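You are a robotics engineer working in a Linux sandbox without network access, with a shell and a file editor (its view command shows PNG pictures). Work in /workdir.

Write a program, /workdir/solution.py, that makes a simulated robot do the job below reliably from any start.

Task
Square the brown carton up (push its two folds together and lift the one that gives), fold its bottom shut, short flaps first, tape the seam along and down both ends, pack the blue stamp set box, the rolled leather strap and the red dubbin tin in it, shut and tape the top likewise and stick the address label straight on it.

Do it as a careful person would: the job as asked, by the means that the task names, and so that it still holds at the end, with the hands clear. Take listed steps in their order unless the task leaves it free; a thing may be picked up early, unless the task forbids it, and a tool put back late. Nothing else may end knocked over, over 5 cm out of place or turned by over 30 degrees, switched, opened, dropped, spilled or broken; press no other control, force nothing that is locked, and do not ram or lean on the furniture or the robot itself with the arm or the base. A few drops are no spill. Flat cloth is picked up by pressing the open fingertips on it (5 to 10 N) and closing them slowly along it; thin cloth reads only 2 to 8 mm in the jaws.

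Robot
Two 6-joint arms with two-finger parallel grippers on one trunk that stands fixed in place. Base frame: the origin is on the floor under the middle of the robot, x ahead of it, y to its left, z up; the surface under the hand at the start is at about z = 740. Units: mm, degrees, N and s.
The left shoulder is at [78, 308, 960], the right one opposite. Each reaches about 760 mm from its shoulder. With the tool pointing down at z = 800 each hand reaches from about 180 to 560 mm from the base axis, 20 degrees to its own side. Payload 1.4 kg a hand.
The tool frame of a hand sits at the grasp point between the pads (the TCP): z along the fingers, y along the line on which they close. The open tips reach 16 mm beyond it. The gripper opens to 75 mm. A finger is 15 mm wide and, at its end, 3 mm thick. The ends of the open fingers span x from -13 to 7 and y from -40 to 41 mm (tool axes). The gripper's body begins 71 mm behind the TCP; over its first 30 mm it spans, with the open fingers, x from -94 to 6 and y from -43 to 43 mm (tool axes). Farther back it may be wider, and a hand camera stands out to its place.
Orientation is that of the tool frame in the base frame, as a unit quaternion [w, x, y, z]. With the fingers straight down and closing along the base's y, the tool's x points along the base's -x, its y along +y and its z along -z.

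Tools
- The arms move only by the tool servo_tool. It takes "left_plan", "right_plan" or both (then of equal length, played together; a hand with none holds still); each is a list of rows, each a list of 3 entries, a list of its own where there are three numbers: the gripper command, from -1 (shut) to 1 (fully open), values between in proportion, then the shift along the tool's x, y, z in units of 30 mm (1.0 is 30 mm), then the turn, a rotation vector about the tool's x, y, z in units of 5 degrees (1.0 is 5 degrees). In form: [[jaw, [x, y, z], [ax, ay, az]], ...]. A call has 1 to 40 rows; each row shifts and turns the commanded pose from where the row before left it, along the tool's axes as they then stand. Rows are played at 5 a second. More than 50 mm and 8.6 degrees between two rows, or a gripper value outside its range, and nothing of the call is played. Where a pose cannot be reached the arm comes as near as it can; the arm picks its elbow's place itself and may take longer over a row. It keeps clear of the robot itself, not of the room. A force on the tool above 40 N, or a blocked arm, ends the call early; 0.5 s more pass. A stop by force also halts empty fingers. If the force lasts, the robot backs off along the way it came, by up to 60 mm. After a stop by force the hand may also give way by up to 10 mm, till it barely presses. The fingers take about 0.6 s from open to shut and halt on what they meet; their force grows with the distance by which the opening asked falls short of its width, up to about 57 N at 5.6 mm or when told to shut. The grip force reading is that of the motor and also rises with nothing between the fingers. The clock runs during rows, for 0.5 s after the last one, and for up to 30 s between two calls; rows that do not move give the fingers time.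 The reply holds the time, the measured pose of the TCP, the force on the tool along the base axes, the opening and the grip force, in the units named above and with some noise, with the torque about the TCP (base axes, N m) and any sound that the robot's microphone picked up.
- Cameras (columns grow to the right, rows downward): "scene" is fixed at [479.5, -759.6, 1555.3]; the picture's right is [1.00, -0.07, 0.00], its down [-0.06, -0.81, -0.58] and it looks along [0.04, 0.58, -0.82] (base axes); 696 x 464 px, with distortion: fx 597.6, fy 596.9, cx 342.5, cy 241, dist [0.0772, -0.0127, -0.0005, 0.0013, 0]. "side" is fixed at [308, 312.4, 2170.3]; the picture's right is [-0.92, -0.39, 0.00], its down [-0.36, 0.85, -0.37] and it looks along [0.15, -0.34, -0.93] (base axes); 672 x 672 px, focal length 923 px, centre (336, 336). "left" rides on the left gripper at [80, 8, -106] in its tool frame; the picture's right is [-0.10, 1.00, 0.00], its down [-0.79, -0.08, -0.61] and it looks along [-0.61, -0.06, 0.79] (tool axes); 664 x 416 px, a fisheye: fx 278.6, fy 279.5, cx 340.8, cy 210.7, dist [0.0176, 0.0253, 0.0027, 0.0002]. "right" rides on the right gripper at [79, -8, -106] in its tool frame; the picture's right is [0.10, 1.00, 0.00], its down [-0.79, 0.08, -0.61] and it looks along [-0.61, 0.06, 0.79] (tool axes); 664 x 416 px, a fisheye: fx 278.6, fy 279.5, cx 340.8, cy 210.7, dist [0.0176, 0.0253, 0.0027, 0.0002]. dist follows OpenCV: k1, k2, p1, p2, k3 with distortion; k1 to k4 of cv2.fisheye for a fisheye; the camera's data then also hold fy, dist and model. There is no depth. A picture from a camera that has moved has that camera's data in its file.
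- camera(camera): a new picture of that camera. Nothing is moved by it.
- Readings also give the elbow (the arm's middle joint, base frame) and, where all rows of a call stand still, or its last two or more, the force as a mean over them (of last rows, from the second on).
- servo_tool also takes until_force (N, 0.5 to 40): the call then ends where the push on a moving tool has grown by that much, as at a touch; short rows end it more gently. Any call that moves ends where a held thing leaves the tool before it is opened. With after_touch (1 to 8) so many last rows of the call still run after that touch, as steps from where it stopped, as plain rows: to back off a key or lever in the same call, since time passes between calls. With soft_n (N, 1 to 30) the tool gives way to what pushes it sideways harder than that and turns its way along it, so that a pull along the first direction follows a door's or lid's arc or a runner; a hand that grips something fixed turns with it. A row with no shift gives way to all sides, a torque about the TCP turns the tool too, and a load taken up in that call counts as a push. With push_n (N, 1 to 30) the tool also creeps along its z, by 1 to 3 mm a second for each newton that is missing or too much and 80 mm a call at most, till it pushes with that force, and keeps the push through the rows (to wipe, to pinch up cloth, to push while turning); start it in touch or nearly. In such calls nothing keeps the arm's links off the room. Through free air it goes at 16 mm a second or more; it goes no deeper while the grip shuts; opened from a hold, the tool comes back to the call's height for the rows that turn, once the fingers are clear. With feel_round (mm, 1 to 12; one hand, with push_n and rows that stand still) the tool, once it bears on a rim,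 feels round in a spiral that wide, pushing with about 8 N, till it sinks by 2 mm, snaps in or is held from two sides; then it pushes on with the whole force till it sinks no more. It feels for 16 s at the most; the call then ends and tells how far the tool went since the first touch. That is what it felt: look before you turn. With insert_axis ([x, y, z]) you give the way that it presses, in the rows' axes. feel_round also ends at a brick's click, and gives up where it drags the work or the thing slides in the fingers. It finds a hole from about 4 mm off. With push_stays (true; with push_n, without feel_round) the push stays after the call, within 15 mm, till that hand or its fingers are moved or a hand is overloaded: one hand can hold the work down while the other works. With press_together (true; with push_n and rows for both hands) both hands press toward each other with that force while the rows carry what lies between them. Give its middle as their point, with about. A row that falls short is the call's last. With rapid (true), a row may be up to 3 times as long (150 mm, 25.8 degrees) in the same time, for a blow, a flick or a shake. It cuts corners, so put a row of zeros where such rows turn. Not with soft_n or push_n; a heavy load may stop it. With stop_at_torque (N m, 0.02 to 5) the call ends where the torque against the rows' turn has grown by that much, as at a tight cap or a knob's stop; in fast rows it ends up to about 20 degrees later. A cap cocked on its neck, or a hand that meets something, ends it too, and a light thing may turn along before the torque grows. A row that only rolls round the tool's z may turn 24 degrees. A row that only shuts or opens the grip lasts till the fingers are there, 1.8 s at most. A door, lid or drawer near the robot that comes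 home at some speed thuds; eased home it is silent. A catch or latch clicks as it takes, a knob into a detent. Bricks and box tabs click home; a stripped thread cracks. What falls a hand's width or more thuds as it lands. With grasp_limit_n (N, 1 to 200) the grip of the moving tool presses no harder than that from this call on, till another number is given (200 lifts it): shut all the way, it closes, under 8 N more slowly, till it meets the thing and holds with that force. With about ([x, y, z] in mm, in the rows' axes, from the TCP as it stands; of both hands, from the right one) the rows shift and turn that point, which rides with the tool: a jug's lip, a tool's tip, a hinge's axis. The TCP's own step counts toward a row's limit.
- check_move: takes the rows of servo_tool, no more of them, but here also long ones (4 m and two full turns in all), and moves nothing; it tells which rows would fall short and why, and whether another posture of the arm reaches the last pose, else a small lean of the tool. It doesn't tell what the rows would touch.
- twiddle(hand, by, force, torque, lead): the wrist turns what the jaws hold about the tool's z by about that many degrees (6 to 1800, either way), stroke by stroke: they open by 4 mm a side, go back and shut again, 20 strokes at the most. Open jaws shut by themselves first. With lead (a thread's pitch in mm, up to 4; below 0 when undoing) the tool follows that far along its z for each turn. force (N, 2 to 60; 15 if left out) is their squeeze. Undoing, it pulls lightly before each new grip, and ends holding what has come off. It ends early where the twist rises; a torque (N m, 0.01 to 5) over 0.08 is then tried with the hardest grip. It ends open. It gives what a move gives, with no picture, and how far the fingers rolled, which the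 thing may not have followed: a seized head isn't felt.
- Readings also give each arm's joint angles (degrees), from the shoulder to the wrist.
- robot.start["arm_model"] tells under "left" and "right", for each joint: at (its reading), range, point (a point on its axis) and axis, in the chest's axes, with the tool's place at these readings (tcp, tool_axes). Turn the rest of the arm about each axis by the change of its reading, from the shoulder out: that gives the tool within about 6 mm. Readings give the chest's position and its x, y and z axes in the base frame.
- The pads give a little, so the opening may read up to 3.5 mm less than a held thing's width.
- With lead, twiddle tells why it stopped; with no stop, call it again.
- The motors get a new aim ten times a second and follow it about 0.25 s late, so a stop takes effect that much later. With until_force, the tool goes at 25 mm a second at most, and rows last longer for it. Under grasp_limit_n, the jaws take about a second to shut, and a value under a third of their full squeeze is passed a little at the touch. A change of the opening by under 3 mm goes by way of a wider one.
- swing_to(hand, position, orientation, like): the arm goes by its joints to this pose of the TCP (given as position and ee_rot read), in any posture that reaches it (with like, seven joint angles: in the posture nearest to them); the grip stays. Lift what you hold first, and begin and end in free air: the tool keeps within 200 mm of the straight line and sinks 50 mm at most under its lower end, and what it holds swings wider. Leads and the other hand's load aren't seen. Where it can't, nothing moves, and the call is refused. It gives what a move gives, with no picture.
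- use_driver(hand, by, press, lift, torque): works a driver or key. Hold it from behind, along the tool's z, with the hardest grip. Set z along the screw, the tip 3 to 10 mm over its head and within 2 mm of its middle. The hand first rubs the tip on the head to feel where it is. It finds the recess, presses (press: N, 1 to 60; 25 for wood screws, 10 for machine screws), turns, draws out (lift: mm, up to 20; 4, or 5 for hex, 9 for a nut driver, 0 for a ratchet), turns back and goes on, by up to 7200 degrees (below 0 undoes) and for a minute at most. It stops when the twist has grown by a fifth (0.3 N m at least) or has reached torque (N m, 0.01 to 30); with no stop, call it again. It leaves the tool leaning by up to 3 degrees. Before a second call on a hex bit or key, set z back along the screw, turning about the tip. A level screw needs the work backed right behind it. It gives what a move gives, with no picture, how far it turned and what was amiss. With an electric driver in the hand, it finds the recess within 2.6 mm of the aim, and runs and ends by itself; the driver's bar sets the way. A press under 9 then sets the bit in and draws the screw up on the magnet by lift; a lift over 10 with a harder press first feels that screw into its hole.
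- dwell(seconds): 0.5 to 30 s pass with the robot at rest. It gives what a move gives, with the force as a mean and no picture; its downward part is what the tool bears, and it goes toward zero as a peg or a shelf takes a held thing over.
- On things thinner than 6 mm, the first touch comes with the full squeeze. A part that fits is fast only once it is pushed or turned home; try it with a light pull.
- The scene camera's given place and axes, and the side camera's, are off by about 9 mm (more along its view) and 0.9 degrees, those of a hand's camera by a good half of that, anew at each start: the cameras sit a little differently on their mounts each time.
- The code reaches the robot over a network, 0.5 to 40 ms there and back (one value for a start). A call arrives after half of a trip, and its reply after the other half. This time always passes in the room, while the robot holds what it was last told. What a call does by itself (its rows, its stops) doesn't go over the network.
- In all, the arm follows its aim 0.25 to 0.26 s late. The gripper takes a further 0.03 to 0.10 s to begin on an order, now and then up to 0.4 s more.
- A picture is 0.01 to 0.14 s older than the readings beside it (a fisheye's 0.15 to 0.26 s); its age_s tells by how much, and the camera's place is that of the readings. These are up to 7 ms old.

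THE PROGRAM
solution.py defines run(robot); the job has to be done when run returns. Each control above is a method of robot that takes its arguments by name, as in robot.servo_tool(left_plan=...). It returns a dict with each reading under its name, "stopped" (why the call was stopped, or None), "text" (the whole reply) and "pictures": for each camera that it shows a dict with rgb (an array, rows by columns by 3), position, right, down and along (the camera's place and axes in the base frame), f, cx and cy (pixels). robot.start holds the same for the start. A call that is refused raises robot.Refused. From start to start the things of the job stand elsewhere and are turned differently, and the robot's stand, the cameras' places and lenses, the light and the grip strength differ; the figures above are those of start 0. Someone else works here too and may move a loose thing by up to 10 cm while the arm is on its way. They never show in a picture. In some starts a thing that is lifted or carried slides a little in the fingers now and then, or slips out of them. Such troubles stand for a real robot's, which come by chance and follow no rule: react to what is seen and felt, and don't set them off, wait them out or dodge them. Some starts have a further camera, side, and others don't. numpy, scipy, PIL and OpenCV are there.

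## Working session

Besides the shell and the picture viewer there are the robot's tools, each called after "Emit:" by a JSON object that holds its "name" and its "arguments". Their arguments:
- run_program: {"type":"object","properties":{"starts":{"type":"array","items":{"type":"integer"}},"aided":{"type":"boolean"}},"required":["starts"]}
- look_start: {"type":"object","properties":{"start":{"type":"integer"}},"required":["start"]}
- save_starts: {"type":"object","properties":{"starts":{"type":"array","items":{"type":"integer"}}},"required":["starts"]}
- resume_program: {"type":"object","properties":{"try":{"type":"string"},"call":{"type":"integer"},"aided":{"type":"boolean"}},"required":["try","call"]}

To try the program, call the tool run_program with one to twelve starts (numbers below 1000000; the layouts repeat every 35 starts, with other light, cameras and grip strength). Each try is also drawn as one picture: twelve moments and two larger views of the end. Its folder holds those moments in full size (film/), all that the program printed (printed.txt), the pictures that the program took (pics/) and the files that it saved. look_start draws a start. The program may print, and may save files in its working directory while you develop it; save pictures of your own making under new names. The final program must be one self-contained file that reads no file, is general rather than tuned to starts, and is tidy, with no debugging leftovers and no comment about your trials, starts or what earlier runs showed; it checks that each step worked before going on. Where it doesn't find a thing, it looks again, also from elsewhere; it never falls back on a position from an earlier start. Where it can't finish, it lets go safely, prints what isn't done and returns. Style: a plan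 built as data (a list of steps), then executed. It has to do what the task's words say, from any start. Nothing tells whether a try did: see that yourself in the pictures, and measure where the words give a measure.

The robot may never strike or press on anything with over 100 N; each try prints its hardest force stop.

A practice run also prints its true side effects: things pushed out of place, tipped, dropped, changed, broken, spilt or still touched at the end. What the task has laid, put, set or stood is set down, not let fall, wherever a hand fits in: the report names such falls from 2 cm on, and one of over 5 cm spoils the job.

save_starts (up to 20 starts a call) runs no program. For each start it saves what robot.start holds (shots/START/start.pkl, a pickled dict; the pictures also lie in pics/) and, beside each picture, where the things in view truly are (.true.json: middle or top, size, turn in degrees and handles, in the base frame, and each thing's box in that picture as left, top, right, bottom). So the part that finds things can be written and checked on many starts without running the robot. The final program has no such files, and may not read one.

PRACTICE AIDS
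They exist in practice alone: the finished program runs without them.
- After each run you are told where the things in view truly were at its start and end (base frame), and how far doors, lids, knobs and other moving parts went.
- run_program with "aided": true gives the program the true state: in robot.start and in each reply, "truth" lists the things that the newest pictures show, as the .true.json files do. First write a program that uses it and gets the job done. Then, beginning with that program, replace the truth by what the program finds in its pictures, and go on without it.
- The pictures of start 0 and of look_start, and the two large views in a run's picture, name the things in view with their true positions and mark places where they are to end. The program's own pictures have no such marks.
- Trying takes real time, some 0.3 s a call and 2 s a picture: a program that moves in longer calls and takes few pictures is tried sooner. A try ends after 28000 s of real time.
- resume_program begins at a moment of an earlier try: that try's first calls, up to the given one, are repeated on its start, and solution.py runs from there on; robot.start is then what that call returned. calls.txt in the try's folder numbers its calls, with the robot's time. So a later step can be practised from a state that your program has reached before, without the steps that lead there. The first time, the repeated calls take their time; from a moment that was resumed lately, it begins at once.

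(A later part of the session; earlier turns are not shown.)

```bash
cd /workdir && cat src/c_rig.py
```

```text
from b_cam import *
# ----------------------------------------------------------------------------------------------------- motion

STIFFNESS = np.radians([300, 350, 280, 12, 12, 12])  # N m a degree
FRICTION = np.array([0.05, 0.27, 0.15, 0.68, 0.58, 1.0])  # degrees by which a moving joint trails
NOTHING = np.zeros((0, 4))
NO_FORCE = (np.zeros(3), FINGERTIP)
# An arm's flaws: nudge of its camera's mount (6), nudge of its base (6), joint offsets (6), degrees of give a N m (4).
USUAL_FLAWS = np.r_[np.zeros(18), 0.05, 0.0, 0.36, 0.75]
FLAW_SPREAD = np.r_[[5] * 3, [.5] * 3, [4] * 3, [.6] * 3, [1.0] * 3, [2.5] * 3, .1, .1, .3, .3]


class Arm:
    """One arm: where it is read, where it truly is, and what it was last told."""

    def __init__(self, name, reply):
        self.name = name
        self.chain = Chain(reply['arm_model'][name], pose(reply['chest position'], np.array(reply['chest axes']).T))
        self.flaws = USUAL_FLAWS
        self.opening, self.held, self.weight = 75.0, NOTHING, NO_FORCE
        self.read(reply)
        self.restart()

    def read(self, reply):
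        w, x, y, z = reply[self.name + '_ee_rot']
        self.reading = pose(reply[self.name + '_position'], Rotation.from_quat([x, y, z, w]).as_matrix())
        self.q = self.chain.joints(self.reading)
        self.width = reply[self.name + '_width']

    def restart(self):
        """Goes on from the reading, as the robot does after a stop."""
        self.command, self.push = self.reading, NO_FORCE
        self.trim, self.drag = np.zeros(6), np.zeros(6)
        self.goal = self.here

    def loads(self, push=None):
        force, point = push or self.push
        return [self.weight, (-force, point)]

    def stance(self, flaws):
        return nudge(pose(self.chain.base), flaws[6:12]) @ pose(-self.chain.base)

    def unread(self, q, loads, flaws):
        """The part of the joint angles that the motors do not read."""
        return flaws[12:18] + sum(self.chain.torques(q, loads)) * np.r_[0, flaws[18:], 0]

    def true_tool(self, q, loads, flaws):
        return self.stance(flaws) @ self.chain.tool(q + self.unread(q, loads, flaws))

    def true_camera(self, view, flaws):
        mount = inv(self.chain.tool(view.posture[0])) @ view.given
        return self.true_tool(*view.posture, flaws) @ mount @ nudge(np.eye(4), flaws[:6])

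    @property
    def here(self):
        return self.true_tool(self.q, self.loads(), self.flaws)

    def joints(self, T, push=None):
        """The joint readings at which the tool is truly at T."""
        true = self.chain.joints(inv(self.stance(self.flaws)) @ T)
        return true - self.unread(true - self.flaws[12:18], self.loads(push), self.flaws)

    def balls(self, q=None, opening=None):
        q = self.q if q is None else q
        true = q + self.unread(q, self.loads(), self.flaws)
        balls = self.chain.balls(true, self.width if opening is None else opening, self.held)
        balls[..., :3] = apply(self.stance(self.flaws), balls[..., :3])
        return balls

    def rows(self, path, push, opening):
        """Rows that lead the tool along true poses, ahead of the joints' friction and their give under load."""
        q = self.joints(np.array([self.goal, *path]), push)
        share = np.minimum(np.arange(len(q)) / min(len(path), 5), 1)[:, None]
        old, new = (self.chain.torques(q, self.loads(p))[1] for p in (self.push, push))
        give = (old * (1 - share) + new * share) / STIFFNESS
        jaw, rows = np.linspace(self.opening, opening, len(q)) / 37.5 - 1, []
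        for k in range(1, len(q)):
            self.drag = np.clip(self.drag + (q[k] - q[k - 1]) / 0.5, -1, 1)
            self.trim = self.trim * np.exp(-norm(q[k] - q[k - 1]) / 30)
            angles = np.clip(q[k] - give[k] + self.drag * FRICTION + self.trim, *(self.chain.limits + [[.7], [-.7]]))
            target = self.chain.tool(angles)
            step = change(np.eye(4), inv(self.command) @ target)
            parts = int(max(norm(step[:3]) / 49, norm(step[3:]) / 8.5)) + 1
            start = self.command
            for T in nudge(start, np.outer(np.arange(1, parts + 1) / parts, change(start, target))):
                step, self.command = change(np.eye(4), inv(self.command) @ T), T
                rows.append([jaw[k], list(step[:3] / 30), list(step[3:] / 5)])
        self.goal, self.push, self.opening = path[-1], push, opening
        return rows


class Rig:
    """Both arms and the cameras. Poses are true ones, and travel keeps clear of the blocks in room."""

    def __init__(self, robot):
        self.robot = robot
        self.left, self.right = self.arms = [Arm(name, robot.start) for name in ('left', 'right')]
        self.fixed = {name: np.zeros(6) for name in ('scene', 'side') if name in robot.start['pictures']}
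        self.room = dict(FURNITURE)
        self.heard = ''
        self.random = np.random.default_rng(0)

    def other(self, arm):
        return self.right if arm is self.left else self.left

    def take(self, reply):
        for arm in self.arms:
            arm.read(reply)
        self.heard += f" {reply.get('heard') or ''}"
        return reply

    def wait(self, seconds):
        self.take(self.robot.dwell(seconds=seconds))

    def play(self, paths, pushes=None, openings=None, **options):
        """Leads arms along their paths together, a pose a row. A push is a force, or a force and a point of the tool."""
        pushes = {arm: (pushes or {}).get(arm, arm.push) for arm in paths}
        pushes = {arm: p if isinstance(p, tuple) else (p, FINGERTIP) for arm, p in pushes.items()}
        for arm, path in paths.items():
            require(arm.chain.slack(arm.joints(np.array(path))).min() > -1.5, f'the {arm.name} hand cannot reach')
        openings = {arm: (openings or {}).get(arm, arm.opening) for arm in paths}
        plans = {arm.name + '_plan': arm.rows(path, pushes[arm], openings[arm]) for arm, path in paths.items()}
        count = max(map(len, plans.values()))
        for rows in plans.values():
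            rows += [[rows[-1][0], [0, 0, 0], [0, 0, 0]]] * (count - len(rows))
        for first in range(0, count, 40):
            reply = self.take(self.robot.servo_tool(**{k: rows[first:first + 40] for k, rows in plans.items()}, **options))
            trouble = reply['stopped'] or next((key for key in reply if 'out of reach' in key), None)
            if trouble:
                for arm in paths:
                    arm.restart()
                raise Failed(f'the move was stopped: {trouble}')

    def move(self, goals, pushes=None, step=12, rows=1, settle=0, **options):
        """Moves arms in straight lines through their poses, by step mm a row."""
        goals = {**{arm: arm.goal for arm in pushes or {}}, **goals}
        goals = {arm: np.reshape(T, (-1, 4, 4)) for arm, T in goals.items()}
        paths = {arm: [arm.goal] for arm in goals}
        legs = max(map(len, goals.values()))
        for leg in range(legs):
            ways = {arm: change(paths[arm][-1], T[min(leg, len(T) - 1)]) for arm, T in goals.items()}
            count = max(max(norm(w[:3]) / step, norm(w[3:]) / min(step / 2, 6.5)) for w in ways.values())
            count = int(np.ceil(max(count, rows, 3 / legs if pushes else 1)))
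            for arm, way in ways.items():
                paths[arm] += list(nudge(paths[arm][-1], np.outer(np.arange(1, count + 1) / count, way)))
        self.play({arm: path[1:] for arm, path in paths.items()}, pushes, **options)
        self.settle(goals, settle)

    def settle(self, arms, tries=2):
        """Trims the commands until the hands, in free air, are where they were sent."""
        for _ in range(tries):
            off = [arm for arm in arms if norm(change(arm.here, arm.goal) * [1, 1, 1, 1.5, 1.5, 1.5]) > 1.8]
            for arm in off:
                error = arm.joints(arm.goal) - arm.q
                arm.trim = arm.trim + error
            if off:
                self.play({arm: [arm.goal] for arm in off})

    def jaws(self, openings, force=200):
        for arm, opening in openings.items():
            arm.opening = opening
        self.move({arm: arm.goal for arm in openings}, rows=4 if force == 200 else 7, grasp_limit_n=force)

    def gaps(self, arm, q, opening=None, touching=0, ignore=(), also=(), other=None):
        """The arm's gaps to each thing in the room and to the other arm; its first balls may be touching things."""
        balls = arm.balls(q, opening)
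        groups = [group for name, group in self.room.items() if name not in ignore] + [also]
        gaps = [off_blocks(balls[..., touching:, :], group).min(-1) for group in groups]
        other = self.other(arm).balls() if other is None else other
        return vec(*gaps, off_balls(balls, other).min(-1) - 12 if other.size else np.inf)

    def rate(self, arm, paths, **context):
        """How comfortably the arm does each of some paths: under zero, it cannot."""
        q = arm.joints(paths)
        slack = arm.chain.slack(q).min(-1)
        ease = np.minimum(1.5 * (slack - 2), 25)
        fit = slack > 0
        if fit.any():
            ease[fit] = np.minimum(ease[fit], self.gaps(arm, q[fit], **context).min((-2, -1)))
        return np.where(fit, ease, ease - 100)

    def choose(self, arm, paths, cost=0, **context):
        """The number of the path that suits the arm best."""
        ease = self.rate(arm, paths, **context)
        require(ease.max() > 0, f'the {arm.name} hand has no room to work')
        return np.argmax(np.where(ease > 0, ease - cost, -np.inf))

    def route(self, arm, goal, opening):
        """A way by the joints to the goal that keeps clear of everything, found on a random roadmap."""
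        ends = arm.joints(np.array([arm.goal, goal]))
        require(arm.chain.slack(ends[1]) > 0, f'the {arm.name} hand cannot reach')
        weights = np.array([7, 7, 6, 4, 3, 1.5])
        end_gaps = np.minimum(self.gaps(arm, ends, opening), 22) - 3

        def free(q):
            wanted = (end_gaps + 0.1 * norm((q[:, None] - ends) * weights)[..., None]).min(1)
            return (self.gaps(arm, q, opening) > np.minimum(wanted, 20)).all(-1)

        def line(a, b, step):
            return np.linspace(a, b, int(norm((b - a) * weights) / step) + 2)
        nodes, shut = ends, []
        for spread in (0, 12, 20, 30, 45):
            new = ends[0] + self.random.random((5 * spread, 1)) * (ends[1] - ends[0])
            new = new + self.random.normal(0, spread, new.shape) * [.6, .8, 1, 1.4, 1, 1]
            if spread:
                nodes = np.r_[nodes, new[(arm.chain.slack(new) > 3) & free(new)]]
            lengths = (norm((nodes[:, None] - nodes) * weights) + 30) ** (1.15 if spread else 1)
            for _ in range(150):
                for i, j in shut:
                    lengths[i, j] = lengths[j, i] = np.inf
                before = shortest_path(lengths, indices=0, return_predecessors=True)[1]
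                if before[1] < 0:
                    break
                stops = [1]
                while stops[0]:
                    stops.insert(0, before[stops[0]])
                legs = list(zip(stops, stops[1:]))
                bad = [(i, j) for i, j in legs if not free(line(nodes[i], nodes[j], 18)).all()]
                if not bad:
                    return np.concatenate([line(nodes[i], nodes[j], 4)[1:] for i, j in legs])
                shut += bad
        raise Failed(f'the {arm.name} hand finds no free way')

    def travel(self, arm, goal, opening=None, step=45, settle=0):
        """Takes a hand through free air to a pose, setting its opening on the way."""
        way = arm.true_tool(self.route(arm, goal, max(arm.width, opening or 0)), arm.loads(), arm.flaws)
        path = [arm.goal]
        for T in way[:-1]:
            d = change(path[-1], T)
            if max(norm(d[:3]) / (step - 5), norm(d[3:]) / 6) > 1:
                path.append(T)
        arm.opening = arm.opening if opening is None else opening
        self.play({arm: path[1:] + [goal]}, {arm: NO_FORCE})
        self.settle([arm], settle)

    def withdraw(self, arm):
        """Takes the load off a hand and draws it back or up, whichever way is freest."""
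        arm.goal, arm.trim = arm.here, np.zeros(6)
        ways = unit(np.array([Z, Z - arm.goal[:3, 2], -arm.goal[:3, 2]]))
        paths = pose(ways[:, None] * np.arange(0, 81, 10)[:, None]) @ arm.goal
        q = arm.joints(paths)
        reached = np.minimum.accumulate(arm.chain.slack(q) > min(arm.chain.slack(arm.q) - 0.5, 4), 1)
        best = np.argmax(np.where(reached, np.minimum(self.gaps(arm, q).min(-1), 30), 0).sum(1))
        self.move({arm: paths[best, max(reached[best].sum() - 1, 0)]}, {arm: NO_FORCE})

    def look(self, *arms, fixed=True):
        """Pictures from the cameras of these arms and from the fixed ones."""
        if arms:
            self.wait(0.5)
        views = []
        for source in [*arms, *(self.fixed if fixed else ())]:
            name = getattr(source, 'name', source)
            view = View(name, self.robot.camera(camera=name)['pictures'][name])
            if source in arms:
                view.posture = source.q, source.loads()
                view.T = source.true_camera(view, source.flaws)
            else:
                view.T = nudge(view.given, self.fixed[name])
            view.arms = np.concatenate([arm.balls() for arm in self.arms])
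            views.append(view)
        return views
```

```bash
cd /workdir && cat src/d_cal.py src/e_see.py
```

```text
from c_rig import *
# ------------------------------------------------------------------------------------------------ calibration
# The grain of the table is seen from many places, and the flaws of arms and cameras are fitted to make it agree.

CELL = 1.5
GRID = vec(np.arange(150, 1000, CELL)[:, None], np.arange(-850, 550, CELL), TABLE).astype(np.float32)


def grain(view):
    """The picture laid on the table's plane and band-passed, and where it shows wood."""
    r, g, b = np.moveaxis(blur(view.rgb.astype(np.float32), 1), -1, 0)
    woody = (r > 80) & (g > 0.5 * r) & (b < 0.93 * g) & (g < 1.05 * r) & (b < 0.86 * r)
    r, g, b = np.moveaxis(np.log(view.rgb.astype(np.float32) + 10), -1, 0)
    flat, seen = view.sample(np.dstack([(g + b) / 2, r - b, cv2.erode(woody.astype(np.float32), np.ones((5, 5)))]), GRID)
    way = GRID - origin(view.T).astype(np.float32)
    sharp = (way * way).sum(-1) / np.abs(way[..., 2]) / view.focal[0] < 4.5
    mask = (seen & sharp & (flat[..., 2] > 0.99)).astype(np.float32)

    def band(channel, *sigmas):
        fine, wide = (blur(flat[..., channel] * mask, s) / (blur(mask, s) + 1e-4) for s in sigmas)
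        return fine - wide
    card = blur(mask * (np.abs(band(1, 2, 7)) < 0.014), 8) > 0.6 * blur(mask, 8) + 0.05
    wood = mask * (1 - cv2.dilate(card.astype(np.float32), np.ones((25, 25))))
    return np.tanh(band(0, 1, 5) * wood / 0.06), wood


def match(first, second, reach, stride, half=16):
    """For patches of one grain picture: their place, their place in the other, and how well each way is fixed."""
    (a, wood_a), (b, wood_b) = first, second
    both, e, found = cv2.blur(wood_a * wood_b, (2 * half + 1,) * 2), half + reach, []
    for i, j in np.argwhere(both[e:-e:stride, e:-e:stride] > 0.9) * stride + e:
        fit = cv2.matchTemplate(b[i - e:i + e + 1, j - e:j + e + 1], a[i - half:i + half + 1, j - half:j + half + 1],
                                cv2.TM_CCOEFF_NORMED)
        u, v = np.unravel_index(fit.argmax(), fit.shape)
        if fit[u, v] < 0.6 or min(u, v) == 0 or max(u, v) == 2 * reach:
            continue
        n = fit[u - 1:u + 2, v - 1:v + 2].astype(float)
        twist = (n[0, 2] + n[2, 0] - n[2, 2] - n[0, 0]) / 4
        curve = np.array([[2 * n[1, 1] - n[2, 1] - n[0, 1], twist], [twist, 2 * n[1, 1] - n[1, 2] - n[1, 0]]])
        sharpness, ways = np.linalg.eigh(curve)
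        if sharpness[0] > 1e-3:
            peak = np.clip(np.linalg.solve(curve, [n[2, 1] - n[0, 1], n[1, 2] - n[1, 0]]) / 2, -1, 1) + (u, v) - reach
            weights = (ways * np.sqrt(sharpness / (1.05 - n[1, 1]))).T * 4 / CELL
            found.append(np.r_[GRID[i, j, :2], GRID[i, j, :2] + peak * CELL, weights.ravel()])
    return np.array(found).reshape(-1, 8)


def slide(rays):
    """How a point on the table moves when its ray is shifted."""
    P = np.tile(np.diag([1.0, 1, 0]), (len(rays), 1, 1))
    P[:, :2, 2] = -rays[:, :2] / rays[:, 2:]
    return P


def swivel(rays):
    """How the end of a ray moves with a degree of turn about each axis."""
    return np.radians(np.stack([np.cross(axis, rays) for axis in (X, Y, Z)], -1))


def tie(found, A, B):
    """Matches as rays of camera A, and the weights that turn camera B's unit rays into misfits."""
    a, b = (vec(*p.T, TABLE) - origin(T) for p, T in ((found[:, :2], A), (found[:, 2:4], B)))
    return a @ A[:3, :3], found[:, 4:].reshape(-1, 2, 2) @ slide(b)[:, :2] @ B[:3, :3] * norm(b)[:, None, None]


def misfit(rays, weights, A, B):
    """The misfits of tied rays, and how they change with nudges of the two cameras."""
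    a = rays @ A[:3, :3].T
    a *= (TABLE - A[2, 3]) / a[:, 2:]
    b = origin(A) + a - origin(B)
    W = weights @ B[:3, :3].T / norm(b)[:, None, None]
    r = W @ b[..., None]
    W = W - r * (b / (b * b).sum(1, keepdims=True))[:, None]
    return r[..., 0], np.concatenate([W @ slide(a), W @ slide(a) @ swivel(a), -W, -W @ swivel(b)], -1)


def calibrate(rig, views):
    """Fits the flaws of both arms and of the fixed cameras, and tells how many matches bear out each arm's."""
    arms, m, n = {arm.name: arm for arm in rig.arms}, len(FLAW_SPREAD), len(views)
    sizes = {**{name: m for name in arms}, **{name: 6 for name in rig.fixed}, 'views': 6 * n}
    part = {name: slice(end - sizes[name], end) for name, end in zip(sizes, np.cumsum(list(sizes.values())))}
    spread = np.concatenate([FLAW_SPREAD] * 2 + [np.repeat([9, .7], 3)] * len(rig.fixed)
                            + [np.repeat([.6, .12] if v.name in arms else [.01, .001], 3) for v in views])
    usual = np.r_[USUAL_FLAWS, USUAL_FLAWS, np.zeros(len(spread) - 2 * m)]

    def place(v, x):
        return arms[v.name].true_camera(v, x) if v.name in arms else nudge(v.given, x)
    x, effect = usual.copy(), np.eye(6 * n, len(spread), len(spread) - 6 * n)
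    for i, v in enumerate(views):
        own = x[part[v.name]]
        v.T = place(v, own)
        effect[6 * i:6 * i + 6, part[v.name]] = np.transpose([change(v.T, place(v, own + d / 100)) * 100 for d in np.eye(len(own))])
    for reach, stride, scales in ((30, 24, (150, 80, 40, 20, 10)), (12, 20, (30, 15, 8, 5)), (5, 16, (8, 5, 3, 2)), (3, 14, (3, 2, 1.5))):
        grains = [grain(v) for v in views]
        found = [(i, j, match(grains[i], grains[j], reach, stride)) for i in range(n) for j in range(i)
                 if views[i].name in arms or views[i].name != views[j].name]
        ties = [(i, j, *tie(f, views[i].T, views[j].T)) for i, j, f in found if len(f)]
        for scale in scales:
            H, g, support = np.zeros((6 * n, 6 * n)), np.zeros(6 * n), np.zeros(n)
            for i, j, rays, weights in ties:
                r, J = misfit(rays, weights, views[i].T, views[j].T)
                trust = 1 / (1 + (r * r).sum(1) / scale ** 2)
                support[[i, j]] += (trust > 0.5).sum()
                J, r = (J * trust[:, None, None] / scale).reshape(-1, 12), (r * trust[:, None] / scale).ravel()
                k = np.r_[6 * i:6 * i + 6, 6 * j:6 * j + 6]
                H[np.ix_(k, k)] += J.T @ J
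                g[k] += J.T @ r
            x -= np.linalg.solve(effect.T @ H @ effect + np.diag(spread ** -2.0), effect.T @ g + (x - usual) / spread ** 2)
            for v, loose in zip(views, x[part['views']].reshape(-1, 6)):
                v.T = nudge(place(v, x[part[v.name]]), loose)
    rig.fixed = {name: x[part[name]] for name in rig.fixed}
    for arm in rig.arms:
        arm.flaws = x[part[arm.name]]
        arm.goal = arm.here
    return support
from d_cal import *
# ------------------------------------------------------------------------------------------------- perception
# A thing is found by moving its model until its edges lie on edges, and its marks on their colours, in all views.

ALONG = np.linspace(0.08, 0.92, 6)[:, None]


def study(view):
    """Adds to a view where no arm hides the scene, where each colour is, and its edges, coarse and fine."""
    logs = np.log(blur(view.rgb.astype(np.float32), 0.7) + 6)
    warm, yellow = blur(logs[..., 0] - logs[..., 1], 0.8), blur(logs[..., 1] - logs[..., 2], 0.8)
    light = logs[..., 1] - np.percentile(logs[..., 1], 85)
    grey = np.abs(warm) + np.abs(yellow) < 0.22
    near = np.zeros(warm.shape, np.uint8)
    for ball in view.arms:
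        way = ball[:3] - origin(view.T)
        if norm(way) > ball[3] + 35 and unit(way) @ view.T[:3, 2] > 0.3:
            radius = np.arcsin((ball[3] + 14) / norm(way)) * view.focal[0] * 1.1
            cv2.circle(near, [int(u) for u in view.project(ball[:3])[0]], int(radius), 1, -1)
    hidden = (near > 0) & ((np.abs(yellow) < 0.2) & (np.abs(warm) < 0.35) | (light < -1.7)) | (view.rgb.max(-1) < 14)
    view.open = 1 - cv2.dilate(hidden.astype(np.float32), np.ones((5, 5)))
    colours = {'red': (warm > 0.4) & (warm - 2.2 * yellow > 0.2), 'blue': warm + yellow < -0.45,
               'leather': (warm > 0.42) & (warm - yellow > 0.12) & (warm - 2.2 * yellow < 0.05),
               'white': grey & (light > -0.15), 'dark': grey & (light < -0.35), 'amber': yellow - warm > 0.3,
               'tan': (warm > 0.05) & (yellow > 0.2) & (warm - yellow < 0.12)}
    texture = blur(np.abs(blur(warm + yellow, 1.5) - blur(warm + yellow, 4)), 4)
    colours['card'] = colours['tan'] & (texture < 0.0085)
    view.colours = {name: (where.astype(np.float32) - 0.4) * view.open for name, where in colours.items()}
    view.edges = []
    for sigma in (3.0, 0.9):
        smooth = blur(logs * view.open[..., None], sigma) / (blur(view.open, sigma)[..., None] + 1e-4)
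        slope = np.stack(np.gradient(smooth, axis=(1, 0)), -1) * view.open[..., None, None]
        usual = np.moveaxis(slope[view.colours['tan'] > 0][::5], -1, 1).reshape(-1, 3)
        whiten = np.eye(3)
        for _ in range(4 if len(usual) > 100 else 0):
            size = norm(usual @ whiten.T)
            whiten = np.linalg.inv(np.linalg.cholesky(np.cov(usual[size <= np.percentile(size, 85)].T) + 1e-9 * np.eye(3)))
        slope = (whiten.astype(np.float32) @ slope).reshape(warm.shape + (6,))
        slope /= (blur(norm(slope), 3 * sigma) + 3)[..., None]
        view.edges.append([np.ascontiguousarray(slope[..., k::2]) for k in (0, 1)])
    return view


def strokes(*corners, length=45):
    """A line through the corners, cut into strokes of a few points each."""
    found = []
    for a, b in zip(np.array(corners[:-1], float), np.array(corners[1:], float)):
        stops = np.linspace(a, b, max(round(norm(b - a) / length), 1) + 1)
        found += [p + ALONG * (q - p) for p, q in zip(stops, stops[1:])]
    return np.array(found)


def rim(half_x, half_y, z, x=0, y=0):
    return strokes(*vec(x + half_x * np.array([1, 1, -1, -1, 1]), y + half_y * np.array([1, -1, -1, 1, 1]), z))


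def circle(radius, z, x=0, y=0, count=8):
    angles = np.arange(count) * 360 / count
    return vec(x + radius * cos(angles), y + radius * sin(angles), z)


def ring(*where):
    return circle(*where, count=48).reshape(8, 6, 3)


def patch(xs, ys, z):
    return vec(*every(xs, ys), z)


class Shape:
    """A rigid thing on the table, placed by (x, y, yaw). Marks are (colour, weight, points); bounds are pairs of corners."""

    def __init__(self, edges, marks, *bounds, level=0):
        self.edges, self.marks, self.bounds, self.level = np.concatenate(edges), marks, bounds, level
        self.owners = np.zeros(len(self.edges), int)

    def frame(self, x):
        return spot(x[..., 0], x[..., 1], self.level, x[..., 2])

    def parts(self, x):
        return self.frame(x)[..., None, :, :]

    def blocks(self, x):
        return [block(self.frame(x), *corners) for corners in zip(self.bounds[::2], self.bounds[1::2])]

    def showing(self, x, view):
        return np.ones(self.edges.shape[:2])

    def outline(self, x):
        T = self.parts(x)[..., self.owners, :, :]
        return self.edges @ np.swapaxes(T[..., :3, :3], -1, -2) + origin(T)[..., None, :]

    def edge_fit(self, outline, view, scale, showing):
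        """How strong an edge the view shows along each stroke."""
        uv, seen = view.project(outline)
        way = unit(uv[..., -1, :] - uv[..., 0, :])
        pixels = uv.astype(np.float32).reshape(len(uv), -1, 2)
        gx, gy = (np.einsum('nes,nesc->nec', seen * showing, cv2.remap(g, pixels, None, cv2.INTER_LINEAR).reshape(seen.shape + (3,)))
                  for g in view.edges[scale])
        return (norm(gx * way[..., 1:] - gy * way[..., :1]) / len(ALONG)) ** 1.5

    def colour_fit(self, x, view):
        T = self.frame(x)
        return sum(weight * np.multiply(*view.sample(view.colours[colour], apply(T, points))).mean(-1)
                   for colour, weight, points in self.marks)

    def fit(self, views, guess, reach, tries=400):
        """The best place within reach of the guess, found by breeding the best of many random ones."""
        random, guess, reach = np.random.default_rng(1), np.array(guess, float), np.array(reach, float)
        pool = np.r_[[guess], guess + random.uniform(-1, 1, (tries, len(guess))) * reach]
        for scale, keep, widest, rounds in ((0, 30, 1.0, 4), (0, 10, 0.5, 3), (1, 8, 0.3, 4), (1, 4, 0.1, 4)):
            showing = [self.showing(pool[0], view) for view in views]

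            def score(x):
                outline = self.outline(x)
                edges = sum(self.edge_fit(outline[:, s.any(1)], v, scale, s[s.any(1)]).sum(-1) for v, s in zip(views, showing))
                return edges + sum(self.colour_fit(x, v) for v in views) - (((x - guess) / (reach + 1e-9)) ** 2).sum(-1)
            scores = score(pool)
            for _ in range(rounds):
                best = np.argsort(-scores)[:keep]
                size = widest * 0.04 ** random.random((120, 1)) * (random.random((120, len(guess))) < 0.5)
                young = pool[random.choice(best, 120)] + random.normal(size=size.shape) * size * reach
                young = np.clip(young, guess - reach, guess + reach)
                pool, scores = np.r_[pool[best], young], np.r_[scores[best], score(young)]
            pool = pool[np.argsort(-scores)[:40]]
        return pool[0]

    def evidence(self, x, views):
        """The share of the visible strokes that lie on edges, and how much of the colours' full score is reached."""
        hits = count = colour = full = 1e-6
        outline = self.outline(x[None])
        for view in views:
            showing = self.showing(x, view)
            plain = (np.multiply(*view.sample(view.open, outline[0])) * showing).mean(-1) > 0.8
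            hits += (self.edge_fit(outline, view, 1, showing)[0] > 0.6)[plain].sum()
            count += plain.sum()
            colour += np.sum(self.colour_fit(x[None], view))
            for _, weight, points in self.marks:
                full += max(0.6 * weight, -0.4 * weight) * np.multiply(*view.sample(view.open, apply(self.frame(x[None]), points))).mean()
        return hits / (count + 1), colour / (full + 2)


def drum(colour, radius, top):
    marks = [(colour, 30, circle(radius - 8, top)), (colour, -30, circle(radius + 11, top))]
    return Shape([ring(radius, top)], marks, (-radius, -radius, TABLE), (radius, radius, top))


SHAPES = {
    'flat carton': Shape([rim(137, 206, 751, 0, -84)] + [strokes((52 * k, y, 753), (137 * k, y, 753)) for k in (1, -1) for y in (-44, -50)],
                         [('card', 60, patch((-110, -20, 20, 110), np.linspace(-265, 95, 6), 751))], (-137, -290, TABLE), (137, 122, 754)),
    'tape gun': Shape([ring(37.5, 23.5, 37, 11), ring(54, 24, 37, 11), rim(65, 10.5, 14, -88, -16.5)],
                      [('red', 30, circle(27, 26, 37, 11)), ('red', 40, patch(np.linspace(-140, -35, 6), (-22, -11), 10)),
                       ('red', -20, circle(46, 26, 37, 11))], (-154, -28, -29), (-20, -5, 18), (-10, -38, -29), (85, 60, 29),
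                      (85, -62, -29), (154, 0, 29), level=769),
    'stamp set box': Shape([rim(25, 55, 780)], [('blue', 40, patch((-19, 19), (-49, -35, 35, 49), 780))], (-25, -55, TABLE), (25, 55, 780)),
    'dubbin tin': drum('red', 25, 784),
    'leather strap': drum('leather', 25.5, 776),
    'tray': Shape([rim(89, 84, 753)], [('tan', -40, patch((-75, 0, 75), (-70, 0, 70), 748)), ('dark', 20, rim(80, 75, 748)[:, 2])],
                  (-90, -85, TABLE), (90, 85, 753)),
    'label': Shape([rim(57, 38, 815)], [('white', 40, patch((-20, 15, 50), (-30, 0, 30), 815)),
                                        ('dark', 40, np.r_[patch((-15, 20, 50), (-48, 48), 815), patch(68, (-25, 25), 815)])],
                   (-36, -60, TABLE), (86, 60, 815), (-57, -38, 811), (-36, 38, 815)),
}


LONG, WIDE, FLAP = 122.0, 87.0, 86.0  # half the carton's length and width between the walls' middles, a flap's depth
HINGES = np.array([51.0, 47, 51, 47])  # from the walls' middle to the far, left, near and right flaps' hinges


class Carton(Shape):
    """The opened carton, placed by (x, y, yaw, shear, and how far its far, left, near and right upper flaps are folded).

    Its frame lies amid the walls with y along the seam. It stands with one end up, or lies with its axis along x.
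    Its other end, the lower or farther one, has straight flaps or is shut.
    """

    def __init__(self, lying, shut):
        self.lying, self.shut, self.marks = lying, shut, ()
        self.level = TABLE + (WIDE + 2 if lying else 53 if shut else 137)
        self.halves = np.r_[vec(2, [LONG, WIDE] * 2, HINGES), vec(2, [LONG - 1, WIDE - 3] * 4, FLAP / 2)]
        rims = [rim(half[1] + 1, half[2], 2)[..., [2, 0, 1]] for half in self.halves]
        self.edges = np.concatenate(rims)
        self.owners = np.repeat(np.arange(12), [len(r) for r in rims])

    def parts(self, x):
        shear = x[..., 3:4]
        across = vec(cos(shear), -sin(shear), 0)
        middles = WIDE * across * [[1], [0], [-1], [0]] + LONG * Y * [[0], [1], [0], [-1]]
        frame = self.frame(x)[..., None, :, :]
        if self.lying:
            frame = frame @ shift(z=WIDE * (cos(shear) - 1)) @ turn(Y, -90)
        walls = frame @ pose(middles) @ turn(Z, np.array([0, 90, 180, 270]) + heading(across) * [0, 1, 0, 1])
        upper = walls @ shift(z=HINGES) @ turn(Y, -x[..., 4:]) @ shift(z=FLAP / 2)
        lower = walls @ turn(X, 180) @ shift(z=HINGES) @ turn(Y, -90 * self.shut) @ shift(z=FLAP / 2)
        return np.concatenate([walls, upper, lower], -3)

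    def blocks(self, x):
        return list(zip(self.parts(x), self.halves))

    def showing(self, x, view):
        """Which points no other panel hides. Straight creases hardly show."""
        points, frames = self.outline(x).reshape(-1, 3), inv(self.parts(x))
        local, eye = apply(frames, points), apply(frames, origin(view.T))[:, None]
        t = local[..., :1] / (local[..., :1] - eye[..., :1] + 1e-9)
        through = (np.abs(local + t * (eye - local))[..., 1:] < self.halves[:, None, 1:] + 2).all(-1)
        behind = through & (t[..., 0] > 0) & (t[..., 0] < 1) & (np.abs(local[..., 0]) > 3)
        level = np.abs(np.diff(self.edges[:, :2, 2]))[:, 0] < 1e-6
        is_wall, outward = self.owners < 4, self.edges[:, 0, 2] > 0
        upper = np.where(is_wall, outward, self.owners < 8)
        fold = np.where(upper, x[4 + self.owners % 4], 90 * self.shut)
        crease = level & (is_wall & (fold < 25) | ~is_wall & ~outward)
        return ~behind.any(0).reshape(self.edges.shape[:2]) * ~crease[:, None] * 1.0


OPENED, BOTTOM_UP, ON_ITS_SIDE, UPRIGHT = Carton(True, False), Carton(False, False), Carton(True, True), Carton(False, True)
```

```bash
cd /workdir && cat src/f_job.py
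```

```text
from e_see import *
# ---------------------------------------------------------------------------------------------- looking about

# Stops of the left and right hand: x, y, z, yaw, pitch, roll.
SURVEY = [((330, 200, 960, 0, 0, 0), (330, -330, 960, 0, 0, 0)), ((380, 200, 900, 0, 0, 45), (400, -300, 900, 0, 0, -45)),
          ((380, 220, 900, 0, 0, -50), (400, -300, 900, 0, 0, 60)), ((420, 280, 920, 25, 25, 0), (420, -130, 930, 35, 10, 0)),
          ((470, 220, 930, 0, 25, 0), (470, -230, 1000, 60, 35, 0)), ((480, 150, 900, 0, 45, 60), (500, -300, 920, 30, 35, -70)),
          ((400, 80, 930, -30, 10, 0), (480, -420, 920, -10, 25, 0)), ((480, -70, 950, -45, 35, 0), (330, -520, 950, -20, 0, 0)),
          ((450, -30, 920, -90, 30, 0), (380, -500, 920, -75, 30, 0)), ((440, -150, 990, -60, 45, 0), (440, -560, 940, -10, 22, 0)),
          ((480, -80, 960, -60, 40, -50), (400, -480, 880, 0, 0, 90))]
# Where a thing is sought when it is not where it was last seen: the middle and the reach of (x, y, yaw).
HAUNTS = {'flat carton': ((450, -130, 0), (200, 240, 35)), 'tape gun': ((480, -520, 10), (200, 260, 70)),
          'label': ((570, 110, -10), (200, 240, 55)), 'tray': ((400, 120, 0), (200, 240, 30)),
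          'stamp set box': ((440, 20, 0), (230, 380, 90)), 'dubbin tin': ((420, 20, 0), (230, 380, 0)),
          'leather strap': ((420, 20, 0), (230, 380, 0))}
WORK = np.array([475.0, -240, 27])  # where both hands reach all round the carton
TURNING = np.array([465.0, -275, 8])
PACKING = np.array([475.0, -275, 30])
SIGHT = turn(Y, 16) @ shift(-80, 0, 106)  # the tool, from a line of sight that passes the fingers


class Job:
    """The rig, and what is known about the things on the table."""

    def __init__(self, robot):
        self.rig = Rig(robot)
        self.left, self.right = self.rig.arms
        self.shapes, self.places = dict(SHAPES), {}
        self.guises = {name: [shape] for name, shape in SHAPES.items()}  # the ways in which each thing may be lying
        self.holding, self.grasp = {}, {}
        self.gun_home = None

    def note(self, name, place, shape=None):
        self.shapes[name] = shape or self.shapes[name]
        self.places[name] = np.array(place, float)
        self.rig.room[name] = self.shapes[name].blocks(self.places[name])

    def frame(self, name):
        return self.shapes[name].frame(self.places[name])

    def hold(self, arm, name, grasp, body):
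        self.holding[arm], self.grasp[arm], arm.held = name, grasp, carry(inv(grasp), body)
        self.rig.room.pop(name, None)

    def let_go(self, arm):
        """Notes that what a hand held now lies under it."""
        name, T = self.holding.pop(arm), arm.here @ inv(self.grasp[arm])
        arm.held, arm.weight = NOTHING, NO_FORCE
        self.note(name, np.r_[origin(T)[:2], yaw_of(T)])

    def behind_carton(self, point, eyes):
        line = point + unit(eyes - point)[..., None, :] * np.arange(20, 320, 12)[:, None]
        return off_blocks(vec(*np.moveaxis(line, -1, 0), 6), self.rig.room.get('carton', [])).min(-1) < 0

    def rest(self, arm):
        self.rig.travel(arm, shift(290, 400 if arm is self.left else -450, 980) @ aim(0, 10))

    def watch(self, arm, target, distance=260, slant=20, away_from=None):
        """Turns a hand's camera on a point, from near where the hand is or from well away from a place."""
        yaw, pitch, roll, share = every(np.arange(-120, 121, 15), slant + np.array([0, -12, 12, 24]), (0, -40, 40), (1, 0.85, 1.2))
        poses = pose(target) @ aim(yaw, pitch, roll) @ shift(z=-distance * share) @ SIGHT
        cost = norm(arm.joints(poses) - arm.q) / 12 + np.abs(pitch - slant) / 4 + np.abs(share - 1) * 20
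        cost += 30 * self.behind_carton(target, origin(poses @ inv(SIGHT)))
        if away_from is not None:
            cost -= np.minimum(norm(origin(poses) - away_from), 200) / 8
        self.rig.travel(arm, poses[self.rig.choose(arm, poses[:, None], cost, opening=75)], None if arm.held.size else 75)

    def match(self, shape, views, guess, reach, tries):
        """Fits a shape in the views that show most of where it may be. Gives how sure the fit is, and the place."""
        def best(points):
            return sorted(views, key=lambda v: -np.multiply(*v.sample(v.open, points[None])).mean())[:6]
        if tries > 400:
            area = patch(*(guess[:2] + np.outer(np.linspace(-1, 1, 5), reach[:2])).T, TABLE + 30)
            guess, reach = shape.fit(best(area), guess, reach, tries), np.minimum(reach, 15)
        corners = shape.outline(guess)[:, 0]
        views = [v for v in best(corners) if isinstance(shape, Carton) or not self.behind_carton(corners.mean(0), origin(v.T))]
        if not views:
            return 0, guess
        place = shape.fit(views, guess, reach)
        edges, colour = shape.evidence(place, views)
        return min(edges, colour if shape.marks else 1), place

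    def search(self, name, views, guess, reach, tries=400):
        """Tells whether a thing is within reach of a guessed place, and notes where."""
        matches = {shape: self.match(shape, views, np.array(guess, float), np.array(reach, float), tries) for shape in self.guises[name]}
        shape = max(matches, key=lambda shape: matches[shape][0])
        sureness, place = matches[shape]
        if sureness > 0.42:
            self.note(name, place, shape)
        return sureness > 0.42

    def find(self, name, arms, views=None, reach=None):
        """Looks for a thing where it was, then wherever it may be, then from elsewhere. Tells how far it has moved."""
        before = self.places.get(name)
        for attempt in range(4):
            views = views or [study(v) for v in self.rig.look(*arms)]
            middle, wide = HAUNTS.get(name) or (before, np.maximum(reach, [120, 120, 35, 0, 0, 0, 0, 0]))
            near = np.minimum(wide, (20, 20, 8)) if reach is None else reach
            if before is not None and self.search(name, views, before, near) or self.search(name, views, middle, wide, 3000):
                moved = self.places[name] - (self.places[name] if before is None else before)
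                return norm(moved[:3] * [1, 1, 2])
            target = (middle if before is None or attempt > 1 else before)[:2]
            for arm in arms if attempt < 3 else ():
                self.watch(arm, np.r_[target, TABLE + 40], 360, 30, origin(arm.goal))
            views = None
        raise Failed(f'the {name} is nowhere to be seen')

    def approach(self, name, arms, go):
        """Lets go() bring the hands up to a thing until the thing proves to be still in its place."""
        for _ in range(4):
            go()
            ready = [arm.goal for arm in arms]
            if self.find(name, arms) < 10 and all(arm.goal is T for arm, T in zip(arms, ready)):
                return
        raise Failed(f'the {name} keeps moving')

    def find_carton(self, shear=12, folds=6):
        for arm in self.rig.arms:
            self.watch(arm, origin(self.frame('carton')), 380, 45)
        self.find('carton', self.rig.arms, reach=np.r_[25, 25, 10, shear, np.zeros(4) + folds])
        return self.places['carton']


def survey(job):
    rig, views = job.rig, []
    for number, stops in enumerate(SURVEY):
        ways = {arm: np.linspace(*arm.joints(np.array([arm.goal, shift(*stop[:3]) @ aim(*stop[3:])])), 6)[1:]
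                for arm, stop in zip(rig.arms, stops)}
        rig.move({arm: arm.true_tool(q, arm.loads(), arm.flaws) for arm, q in ways.items()}, step=45)
        views += rig.look(*rig.arms, fixed=number in (0, 8))
    support = calibrate(rig, views)
    require(np.median(support) > 60, 'the cameras do not agree')
    views = [study(v) for v in views]
    for name in HAUNTS:
        job.find(name, [job.right if HAUNTS[name][0][1] < 0 else job.left], views)


# ----------------------------------------------------------------------------------- squaring and turning over

def clear_spot(job):
    """Where the carton can be opened and leant over without touching anything, as near the work place as can be."""
    x, y, yaw = job.places['flat carton']
    spots = vec(*every(np.clip(x, 430, 480) + np.array([0, -20]), y - np.arange(40, 171, 10), np.clip(yaw + np.arange(-20, 21, 10), 0, 20)))
    leant = OPENED.outline(np.c_[spots, np.tile([-45, 0, 0, 0, 0], (len(spots), 1))]).reshape(len(spots), -1, 3)
    others = [b for name in HAUNTS if name != 'flat carton' for b in job.rig.room[name]]
    gaps = off_blocks(np.pad(leant, ((0, 0), (0, 0), (0, 1))), others).min(-1)
    return spots[np.argmax(np.minimum(gaps, 35) * 10 - norm((spots - WORK) * [1, 1, 3]))]


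def upper_fold(angle):
    """Where the right fold is, from the middle of the wall on the table, when the end walls have risen by the angle."""
    return shift(0, -(LONG - 2) - (2 * WIDE - 4) * cos(angle), 4 + (2 * WIDE - 4) * sin(angle))


def square_up(job):
    for height in (0, 2, -2, 4, 1):
        if 'carton' not in job.places:
            push_folds(job, height)
    require('carton' in job.places, 'neither fold gives')
    for attempt in range(3):
        if job.find_carton(shear=30, folds=3)[3] < 13:
            return
        lean_over(job)
    raise Failed('the carton does not stay square')


def push_folds(job, height):
    """Pushes the folds together with the edges of the shut fingertips, and lifts the right one if it gives."""
    rig, left, right = job.rig, job.left, job.right
    lean, pitch, roll = every((-16, -8, 0, 8), (5, 15, 25, 35, 45), (0, -15, 15, -30, 30))
    cost = (np.abs(lean) + pitch + np.abs(roll)) / 4
    angle, share, gap, lift = np.array([(2, 0, 9, 90), (2, 0, 9, 14), (2, 0, 8, 0), (2, 0, -3, 0), (9, 0, -3, 0), (25, 0, -3, 0),
                                        (42, 0, -3, 0), (60, 0, -3, 0), (70, 0, -3, 0), (80, .5, -3, 0), (90, 1, -3, 0),
                                        (110, 1, -3, 0), (135, 1, -3, 0)]).T

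    def paths():
        start = job.places['flat carton']
        x, y, yaw = (start + np.outer(share, clear_spot(job) - start)).T
        edges = {left: (shift(0, LONG + gap, 5 + lift + 6 * (angle > 65)), -35 - lean, -3),
                 right: (shift(0, -gap, height + lift) @ upper_fold(angle), 22 + lean, 3)}
        ways = {arm: spot(x, y, TABLE, yaw) @ way @ (turn(X, tilt) @ aim(0, pitch, roll) @ shift(y=-edge) @ BY_TIP)[:, None]
                for arm, (way, tilt, edge) in edges.items()}
        return {arm: T[rig.choose(arm, T, cost, opening=0, touching=4, ignore=['flat carton'], other=NOTHING)] for arm, T in ways.items()}

    def go(part, push, hold, step):
        """Tells by how much the right hand is ahead of its way: it is held back unless the fold gives."""
        rig.move({arm: path[part] for arm, path in ways.items()}, {left: -0.7 * push * along - hold * Z, right: push * along}, step=step)
        return (origin(right.here) - origin(right.goal)) @ along
    job.approach('flat carton', rig.arms, lambda: [rig.travel(arm, path[0], 0) for arm, path in paths().items()])
    ways, along = paths(), job.frame('flat carton')[:3, 1]
    rig.move({arm: path[1] for arm, path in ways.items()}, step=25, settle=1)
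    rig.move({arm: path[2] for arm, path in ways.items()}, step=6, settle=3)
    leads = [go(*part) for part in ((3, 1, 2, 4), (3, 20, 9, 4), (4, 20, 9, 4), (4, 7, 6, 4), (slice(5, 7), 7, 6, 8))]
    if leads[1] > 25 or leads[-1] < leads[1] - 20:
        go(slice(5, 2, -1), 2, 4, 8)
        go(slice(2, None, -1), 0, 0, 15)
        return
    go(7, 4, 4, 8)
    go(slice(8, 11), 3, 0, 10)
    job.note('carton', np.r_[clear_spot(job), np.zeros(5)], OPENED)
    job.guises['carton'] = [OPENED]
    del rig.room['flat carton']
    rig.move({}, {right: 2.5 * along - 8 * Z})
    rig.move({left: [pose(30 * along + 25 * Z) @ left.goal, pose(170 * along + 100 * Z) @ left.goal]}, {left: 0 * Z}, step=30)
    lean_over(job)


def lean_over(job):
    """Bearing on the upper wall, bends the end walls well past upright, so that they spring back to square."""
    rig, right = job.rig, job.right
    x, y, yaw, shear = job.places['carton'][:4]
    along, arc = turn(Z, yaw)[:3, 1], origin(spot(x, y, TABLE, yaw) @ upper_fold(np.linspace(90 - shear, 135, 6)))
    if not right.push[0].any():
        ways = pose(np.r_[[arc[0] + 40 * Z], arc] + 25 * along + 5 * Z) @ (aim(*every((0, 30, 60), (15, 25, 35))) @ BY_TIP)[:, None]
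        path = ways[rig.choose(right, ways, ignore=['carton'], other=NOTHING)]
        rig.travel(right, path[0], 0, settle=1)
        rig.move({right: path[1]}, {right: -8 * Z}, step=6)
    path = pose(arc - arc[0]) @ right.goal
    rig.move({right: path[1:]}, {right: 2.5 * along - 8 * Z}, step=10)
    rig.wait(5)
    rig.move({right: path[-2::-1]}, {right: -3 * Z}, step=14)
    rig.move({right: pose(origin(path[0]) + 35 * Z - 25 * along) @ aim(0, 30)}, {right: 0 * Z})


def put_carton(job, shape, destination):
    """Sees to it that the carton lies this way up at about this place."""
    place = job.find_carton()
    if job.shapes['carton'] is not shape or norm((place[:3] - destination) * [1, 1, 3]) > 30:
        job.guises['carton'] = list({job.shapes['carton'], shape})
        carry_carton(job, shape, destination)
        place = job.find_carton()
    require(job.shapes['carton'] is shape, 'the carton has not turned over')
    job.guises['carton'] = [shape]
    require(norm((place[:3] - destination) * [1, 1, 3]) <= 30, 'the carton is not in its place')


def carry_carton(job, shape, destination):
    """Lifts the carton by its end walls and sets it down, if need be a quarter turn on, with its near side up.

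    The left hand's two fingertips turn it; one of the right hand's is the pivot.
    """
    rig, left, right = job.rig, job.left, job.right
    carton, place = job.shapes['carton'], job.places['carton']
    angle, lift, out, back, gap = np.array([
        (0, 0, 0, 0, 25), (0, 0, 0, 0, 10), (0, 0, 0, 0, 0), (0, 16, 0, 0, 0), (0, 18, .5, 0, 0), (0, 18, 1, 0, 0),
        *((angle, 18, 1, 0, 0) for angle in range(15, 91, 15)), (90, 18, 1, .5, 0), (90, 16, 1, 1, 0), (90, 1, 1, 1, 0),
        (90, 1, 1, 1, 3), (90, 1, 1, 1, 25)]).T
    angle, midway = (0 * angle, (place[:3] + destination) / 2) if shape is carton else (angle, TURNING)
    points = apply(inv(carton.frame(place)), carton.outline(place).reshape(-1, 3))
    x, y, yaw = (place[:3] + np.outer(out, midway - place[:3]) + np.outer(back, destination - midway)).T
    frames = spot(x, y, TABLE + lift - apply(turn(Y, angle), points)[..., 2].min(-1), yaw) @ turn(Y, angle)
    walls = frames @ inv(carton.frame(place)) @ carton.parts(place)[[1, 3], None] @ shift(2 + gap)
    spin, tilt = every(np.arange(0, 360, 10), (15, 25, 35, 42))
    around, lean = (a[:, None] for a in every(np.arange(10, 71, 10), (32, 29, 26)))
    pivots = turn(Y, -around) @ turn(X, lean - 0.5 * (yaw - TURNING[2])) @ aim() @ shift(2, -40, -15)
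    ways = {left: walls[0] @ (turn(X, spin) @ aim(180, 90 - tilt) @ BY_TIP)[:, None], right: pose(origin(walls[1])) @ turn(Z, yaw) @ pivots}
    costs, swept = {left: tilt / 4, right: -2 * lean[:, 0]}, [block(frames, points.min(0), points.max(0))]
    paths = {arm: T[rig.choose(arm, T, costs[arm], opening=75, touching=14, ignore=['carton'], also=swept, other=NOTHING)]
             for arm, T in ways.items()}
    for arm in rig.arms:
        rig.travel(arm, paths[arm][0], 75)
    for first, last, force, step in ((1, 2, 0, 12), (2, 3, 0, 4), (2, 3, 12, 4), (3, 12, 12, 10), (12, 15, 12, 9), (15, 16, 0, 1), (16, 17, 0, 12)):
        inward = force * unit(origin(walls[1, last - 1]) - origin(walls[0, last - 1]))
        rig.move({arm: path[first:last] for arm, path in paths.items()}, {left: inward, right: -inward}, step=step, settle=first == 1)
    job.note('carton', np.r_[destination, place[3], place[4:] * (shape is carton)], shape)


# ------------------------------------------------------------------------------------------------ the tape gun

ROLLER = np.array([142.0, -51, 0])
GUN_BALLS = np.array([(x, -16, 0, 17) for x in range(-140, -30, 25)] + [(*p, 30) for p in circle(26, 0, 37, 11, 6)]
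                     + [(105, -30, -10, 18), (140, -48, 14, 14), (140, -48, -14, 14)], float)
CARRYING_GRASPS = shift(np.array([-64] * 6 + [-85]), -16.5, 0) @ aim(0, np.array([0, 10, 20, 30, 40, 50, 50]))
TAPING_GRASPS = shift(-42, -16.5, 0) @ aim(0, np.array([15]), 180)
GUN_STAND = spot(385, -605, 769, 42) @ shift(42, 16.5)


def take_gun(job, grasps):
    rig, arm = job.rig, job.right

    def way_in():
        paths = shift(z=np.array([75, 30, 0])) @ job.frame('tape gun') @ grasps[:, None]
        return paths[rig.choose(arm, paths, np.arange(len(grasps)) * 6, opening=60, touching=14, ignore=['tape gun'])]
    job.approach('tape gun', [arm], lambda: rig.travel(arm, way_in()[0], 60))
    path = way_in()
    rig.move({arm: path[1:]}, step=20, settle=2)
    rig.jaws({arm: 0})
    require(15 < arm.width < 28, 'the tape gun is not in the hand')
    hold_gun(job, inv(job.frame('tape gun')) @ path[-1])
    job.gun_home = job.gun_home or (job.frame('tape gun'), job.grasp[arm])
    rig.move({arm: shift(z=45) @ arm.goal}, step=10)


def hold_gun(job, grasp):
    job.hold(job.right, 'tape gun', grasp, GUN_BALLS)
    job.right.weight = -4.2 * Z, apply(inv(grasp), (15, 0, 0))


def seat_of_gun(view, tool):
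    """The taping grasp as it now is, from the outline of the red disc in the tape roll."""
    view.arms = NOTHING
    red = cv2.morphologyEx((study(view).colours['red'] > 0).astype(np.uint8), cv2.MORPH_OPEN, np.ones((7, 7)))
    outlines = cv2.findContours(red, cv2.RETR_EXTERNAL, cv2.CHAIN_APPROX_NONE)[0]
    require(outlines, 'the tape gun is not in the hand')
    disc, slid = cv2.convexHull(max(outlines, key=cv2.contourArea)), np.zeros(4)

    def grasp(x):
        return TAPING_GRASPS[0] @ shift(*x[:3]) @ turn(Y, x[3])

    def pixels(x):
        return view.project(apply(tool @ inv(grasp(x)), circle(37, 23.5, 37, 11, 60)))[0]

    def misfit(x):
        return np.r_[[cv2.pointPolygonTest(disc, tuple(uv), True) for uv in pixels(x)[shown]], x / (5, 1.5, 1, 8)]
    for _ in range(3):
        shown = pixels(slid)[:, 1] > 12
        slid = least_squares(lambda x: misfit(x - 100), slid + 100, loss='soft_l1', diff_step=1e-3).x - 100
    require(shown.sum() > 10 and np.median(np.abs(misfit(slid))) < 2, 'the tape gun sits askew')
    return grasp(slid)


def check_gun(job):
    arm = job.right
    hold_gun(job, seat_of_gun(job.rig.look(arm, fixed=False)[0], arm.here))


def lay_gun(job, T):
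    rig, arm = job.rig, job.right
    down = T @ job.grasp[arm]
    rig.travel(arm, shift(z=45) @ down, step=30, settle=1)
    rig.move({arm: shift(z=1) @ down}, step=8)
    job.let_go(arm)
    rig.jaws({arm: 60})
    rig.move({arm: shift(z=70) @ down}, step=20)


def park_gun(job):
    take_gun(job, CARRYING_GRASPS)
    lay_gun(job, GUN_STAND)


def return_gun(job):
    home, grasp = job.gun_home
    if off_blocks(carry(home, GUN_BALLS), job.rig.room['carton']).min() < 35:
        put_carton(job, UPRIGHT, np.array([WORK[0], home[1, 3] + 275, 15]))
    take_gun(job, grasp[None])
    lay_gun(job, home)
```

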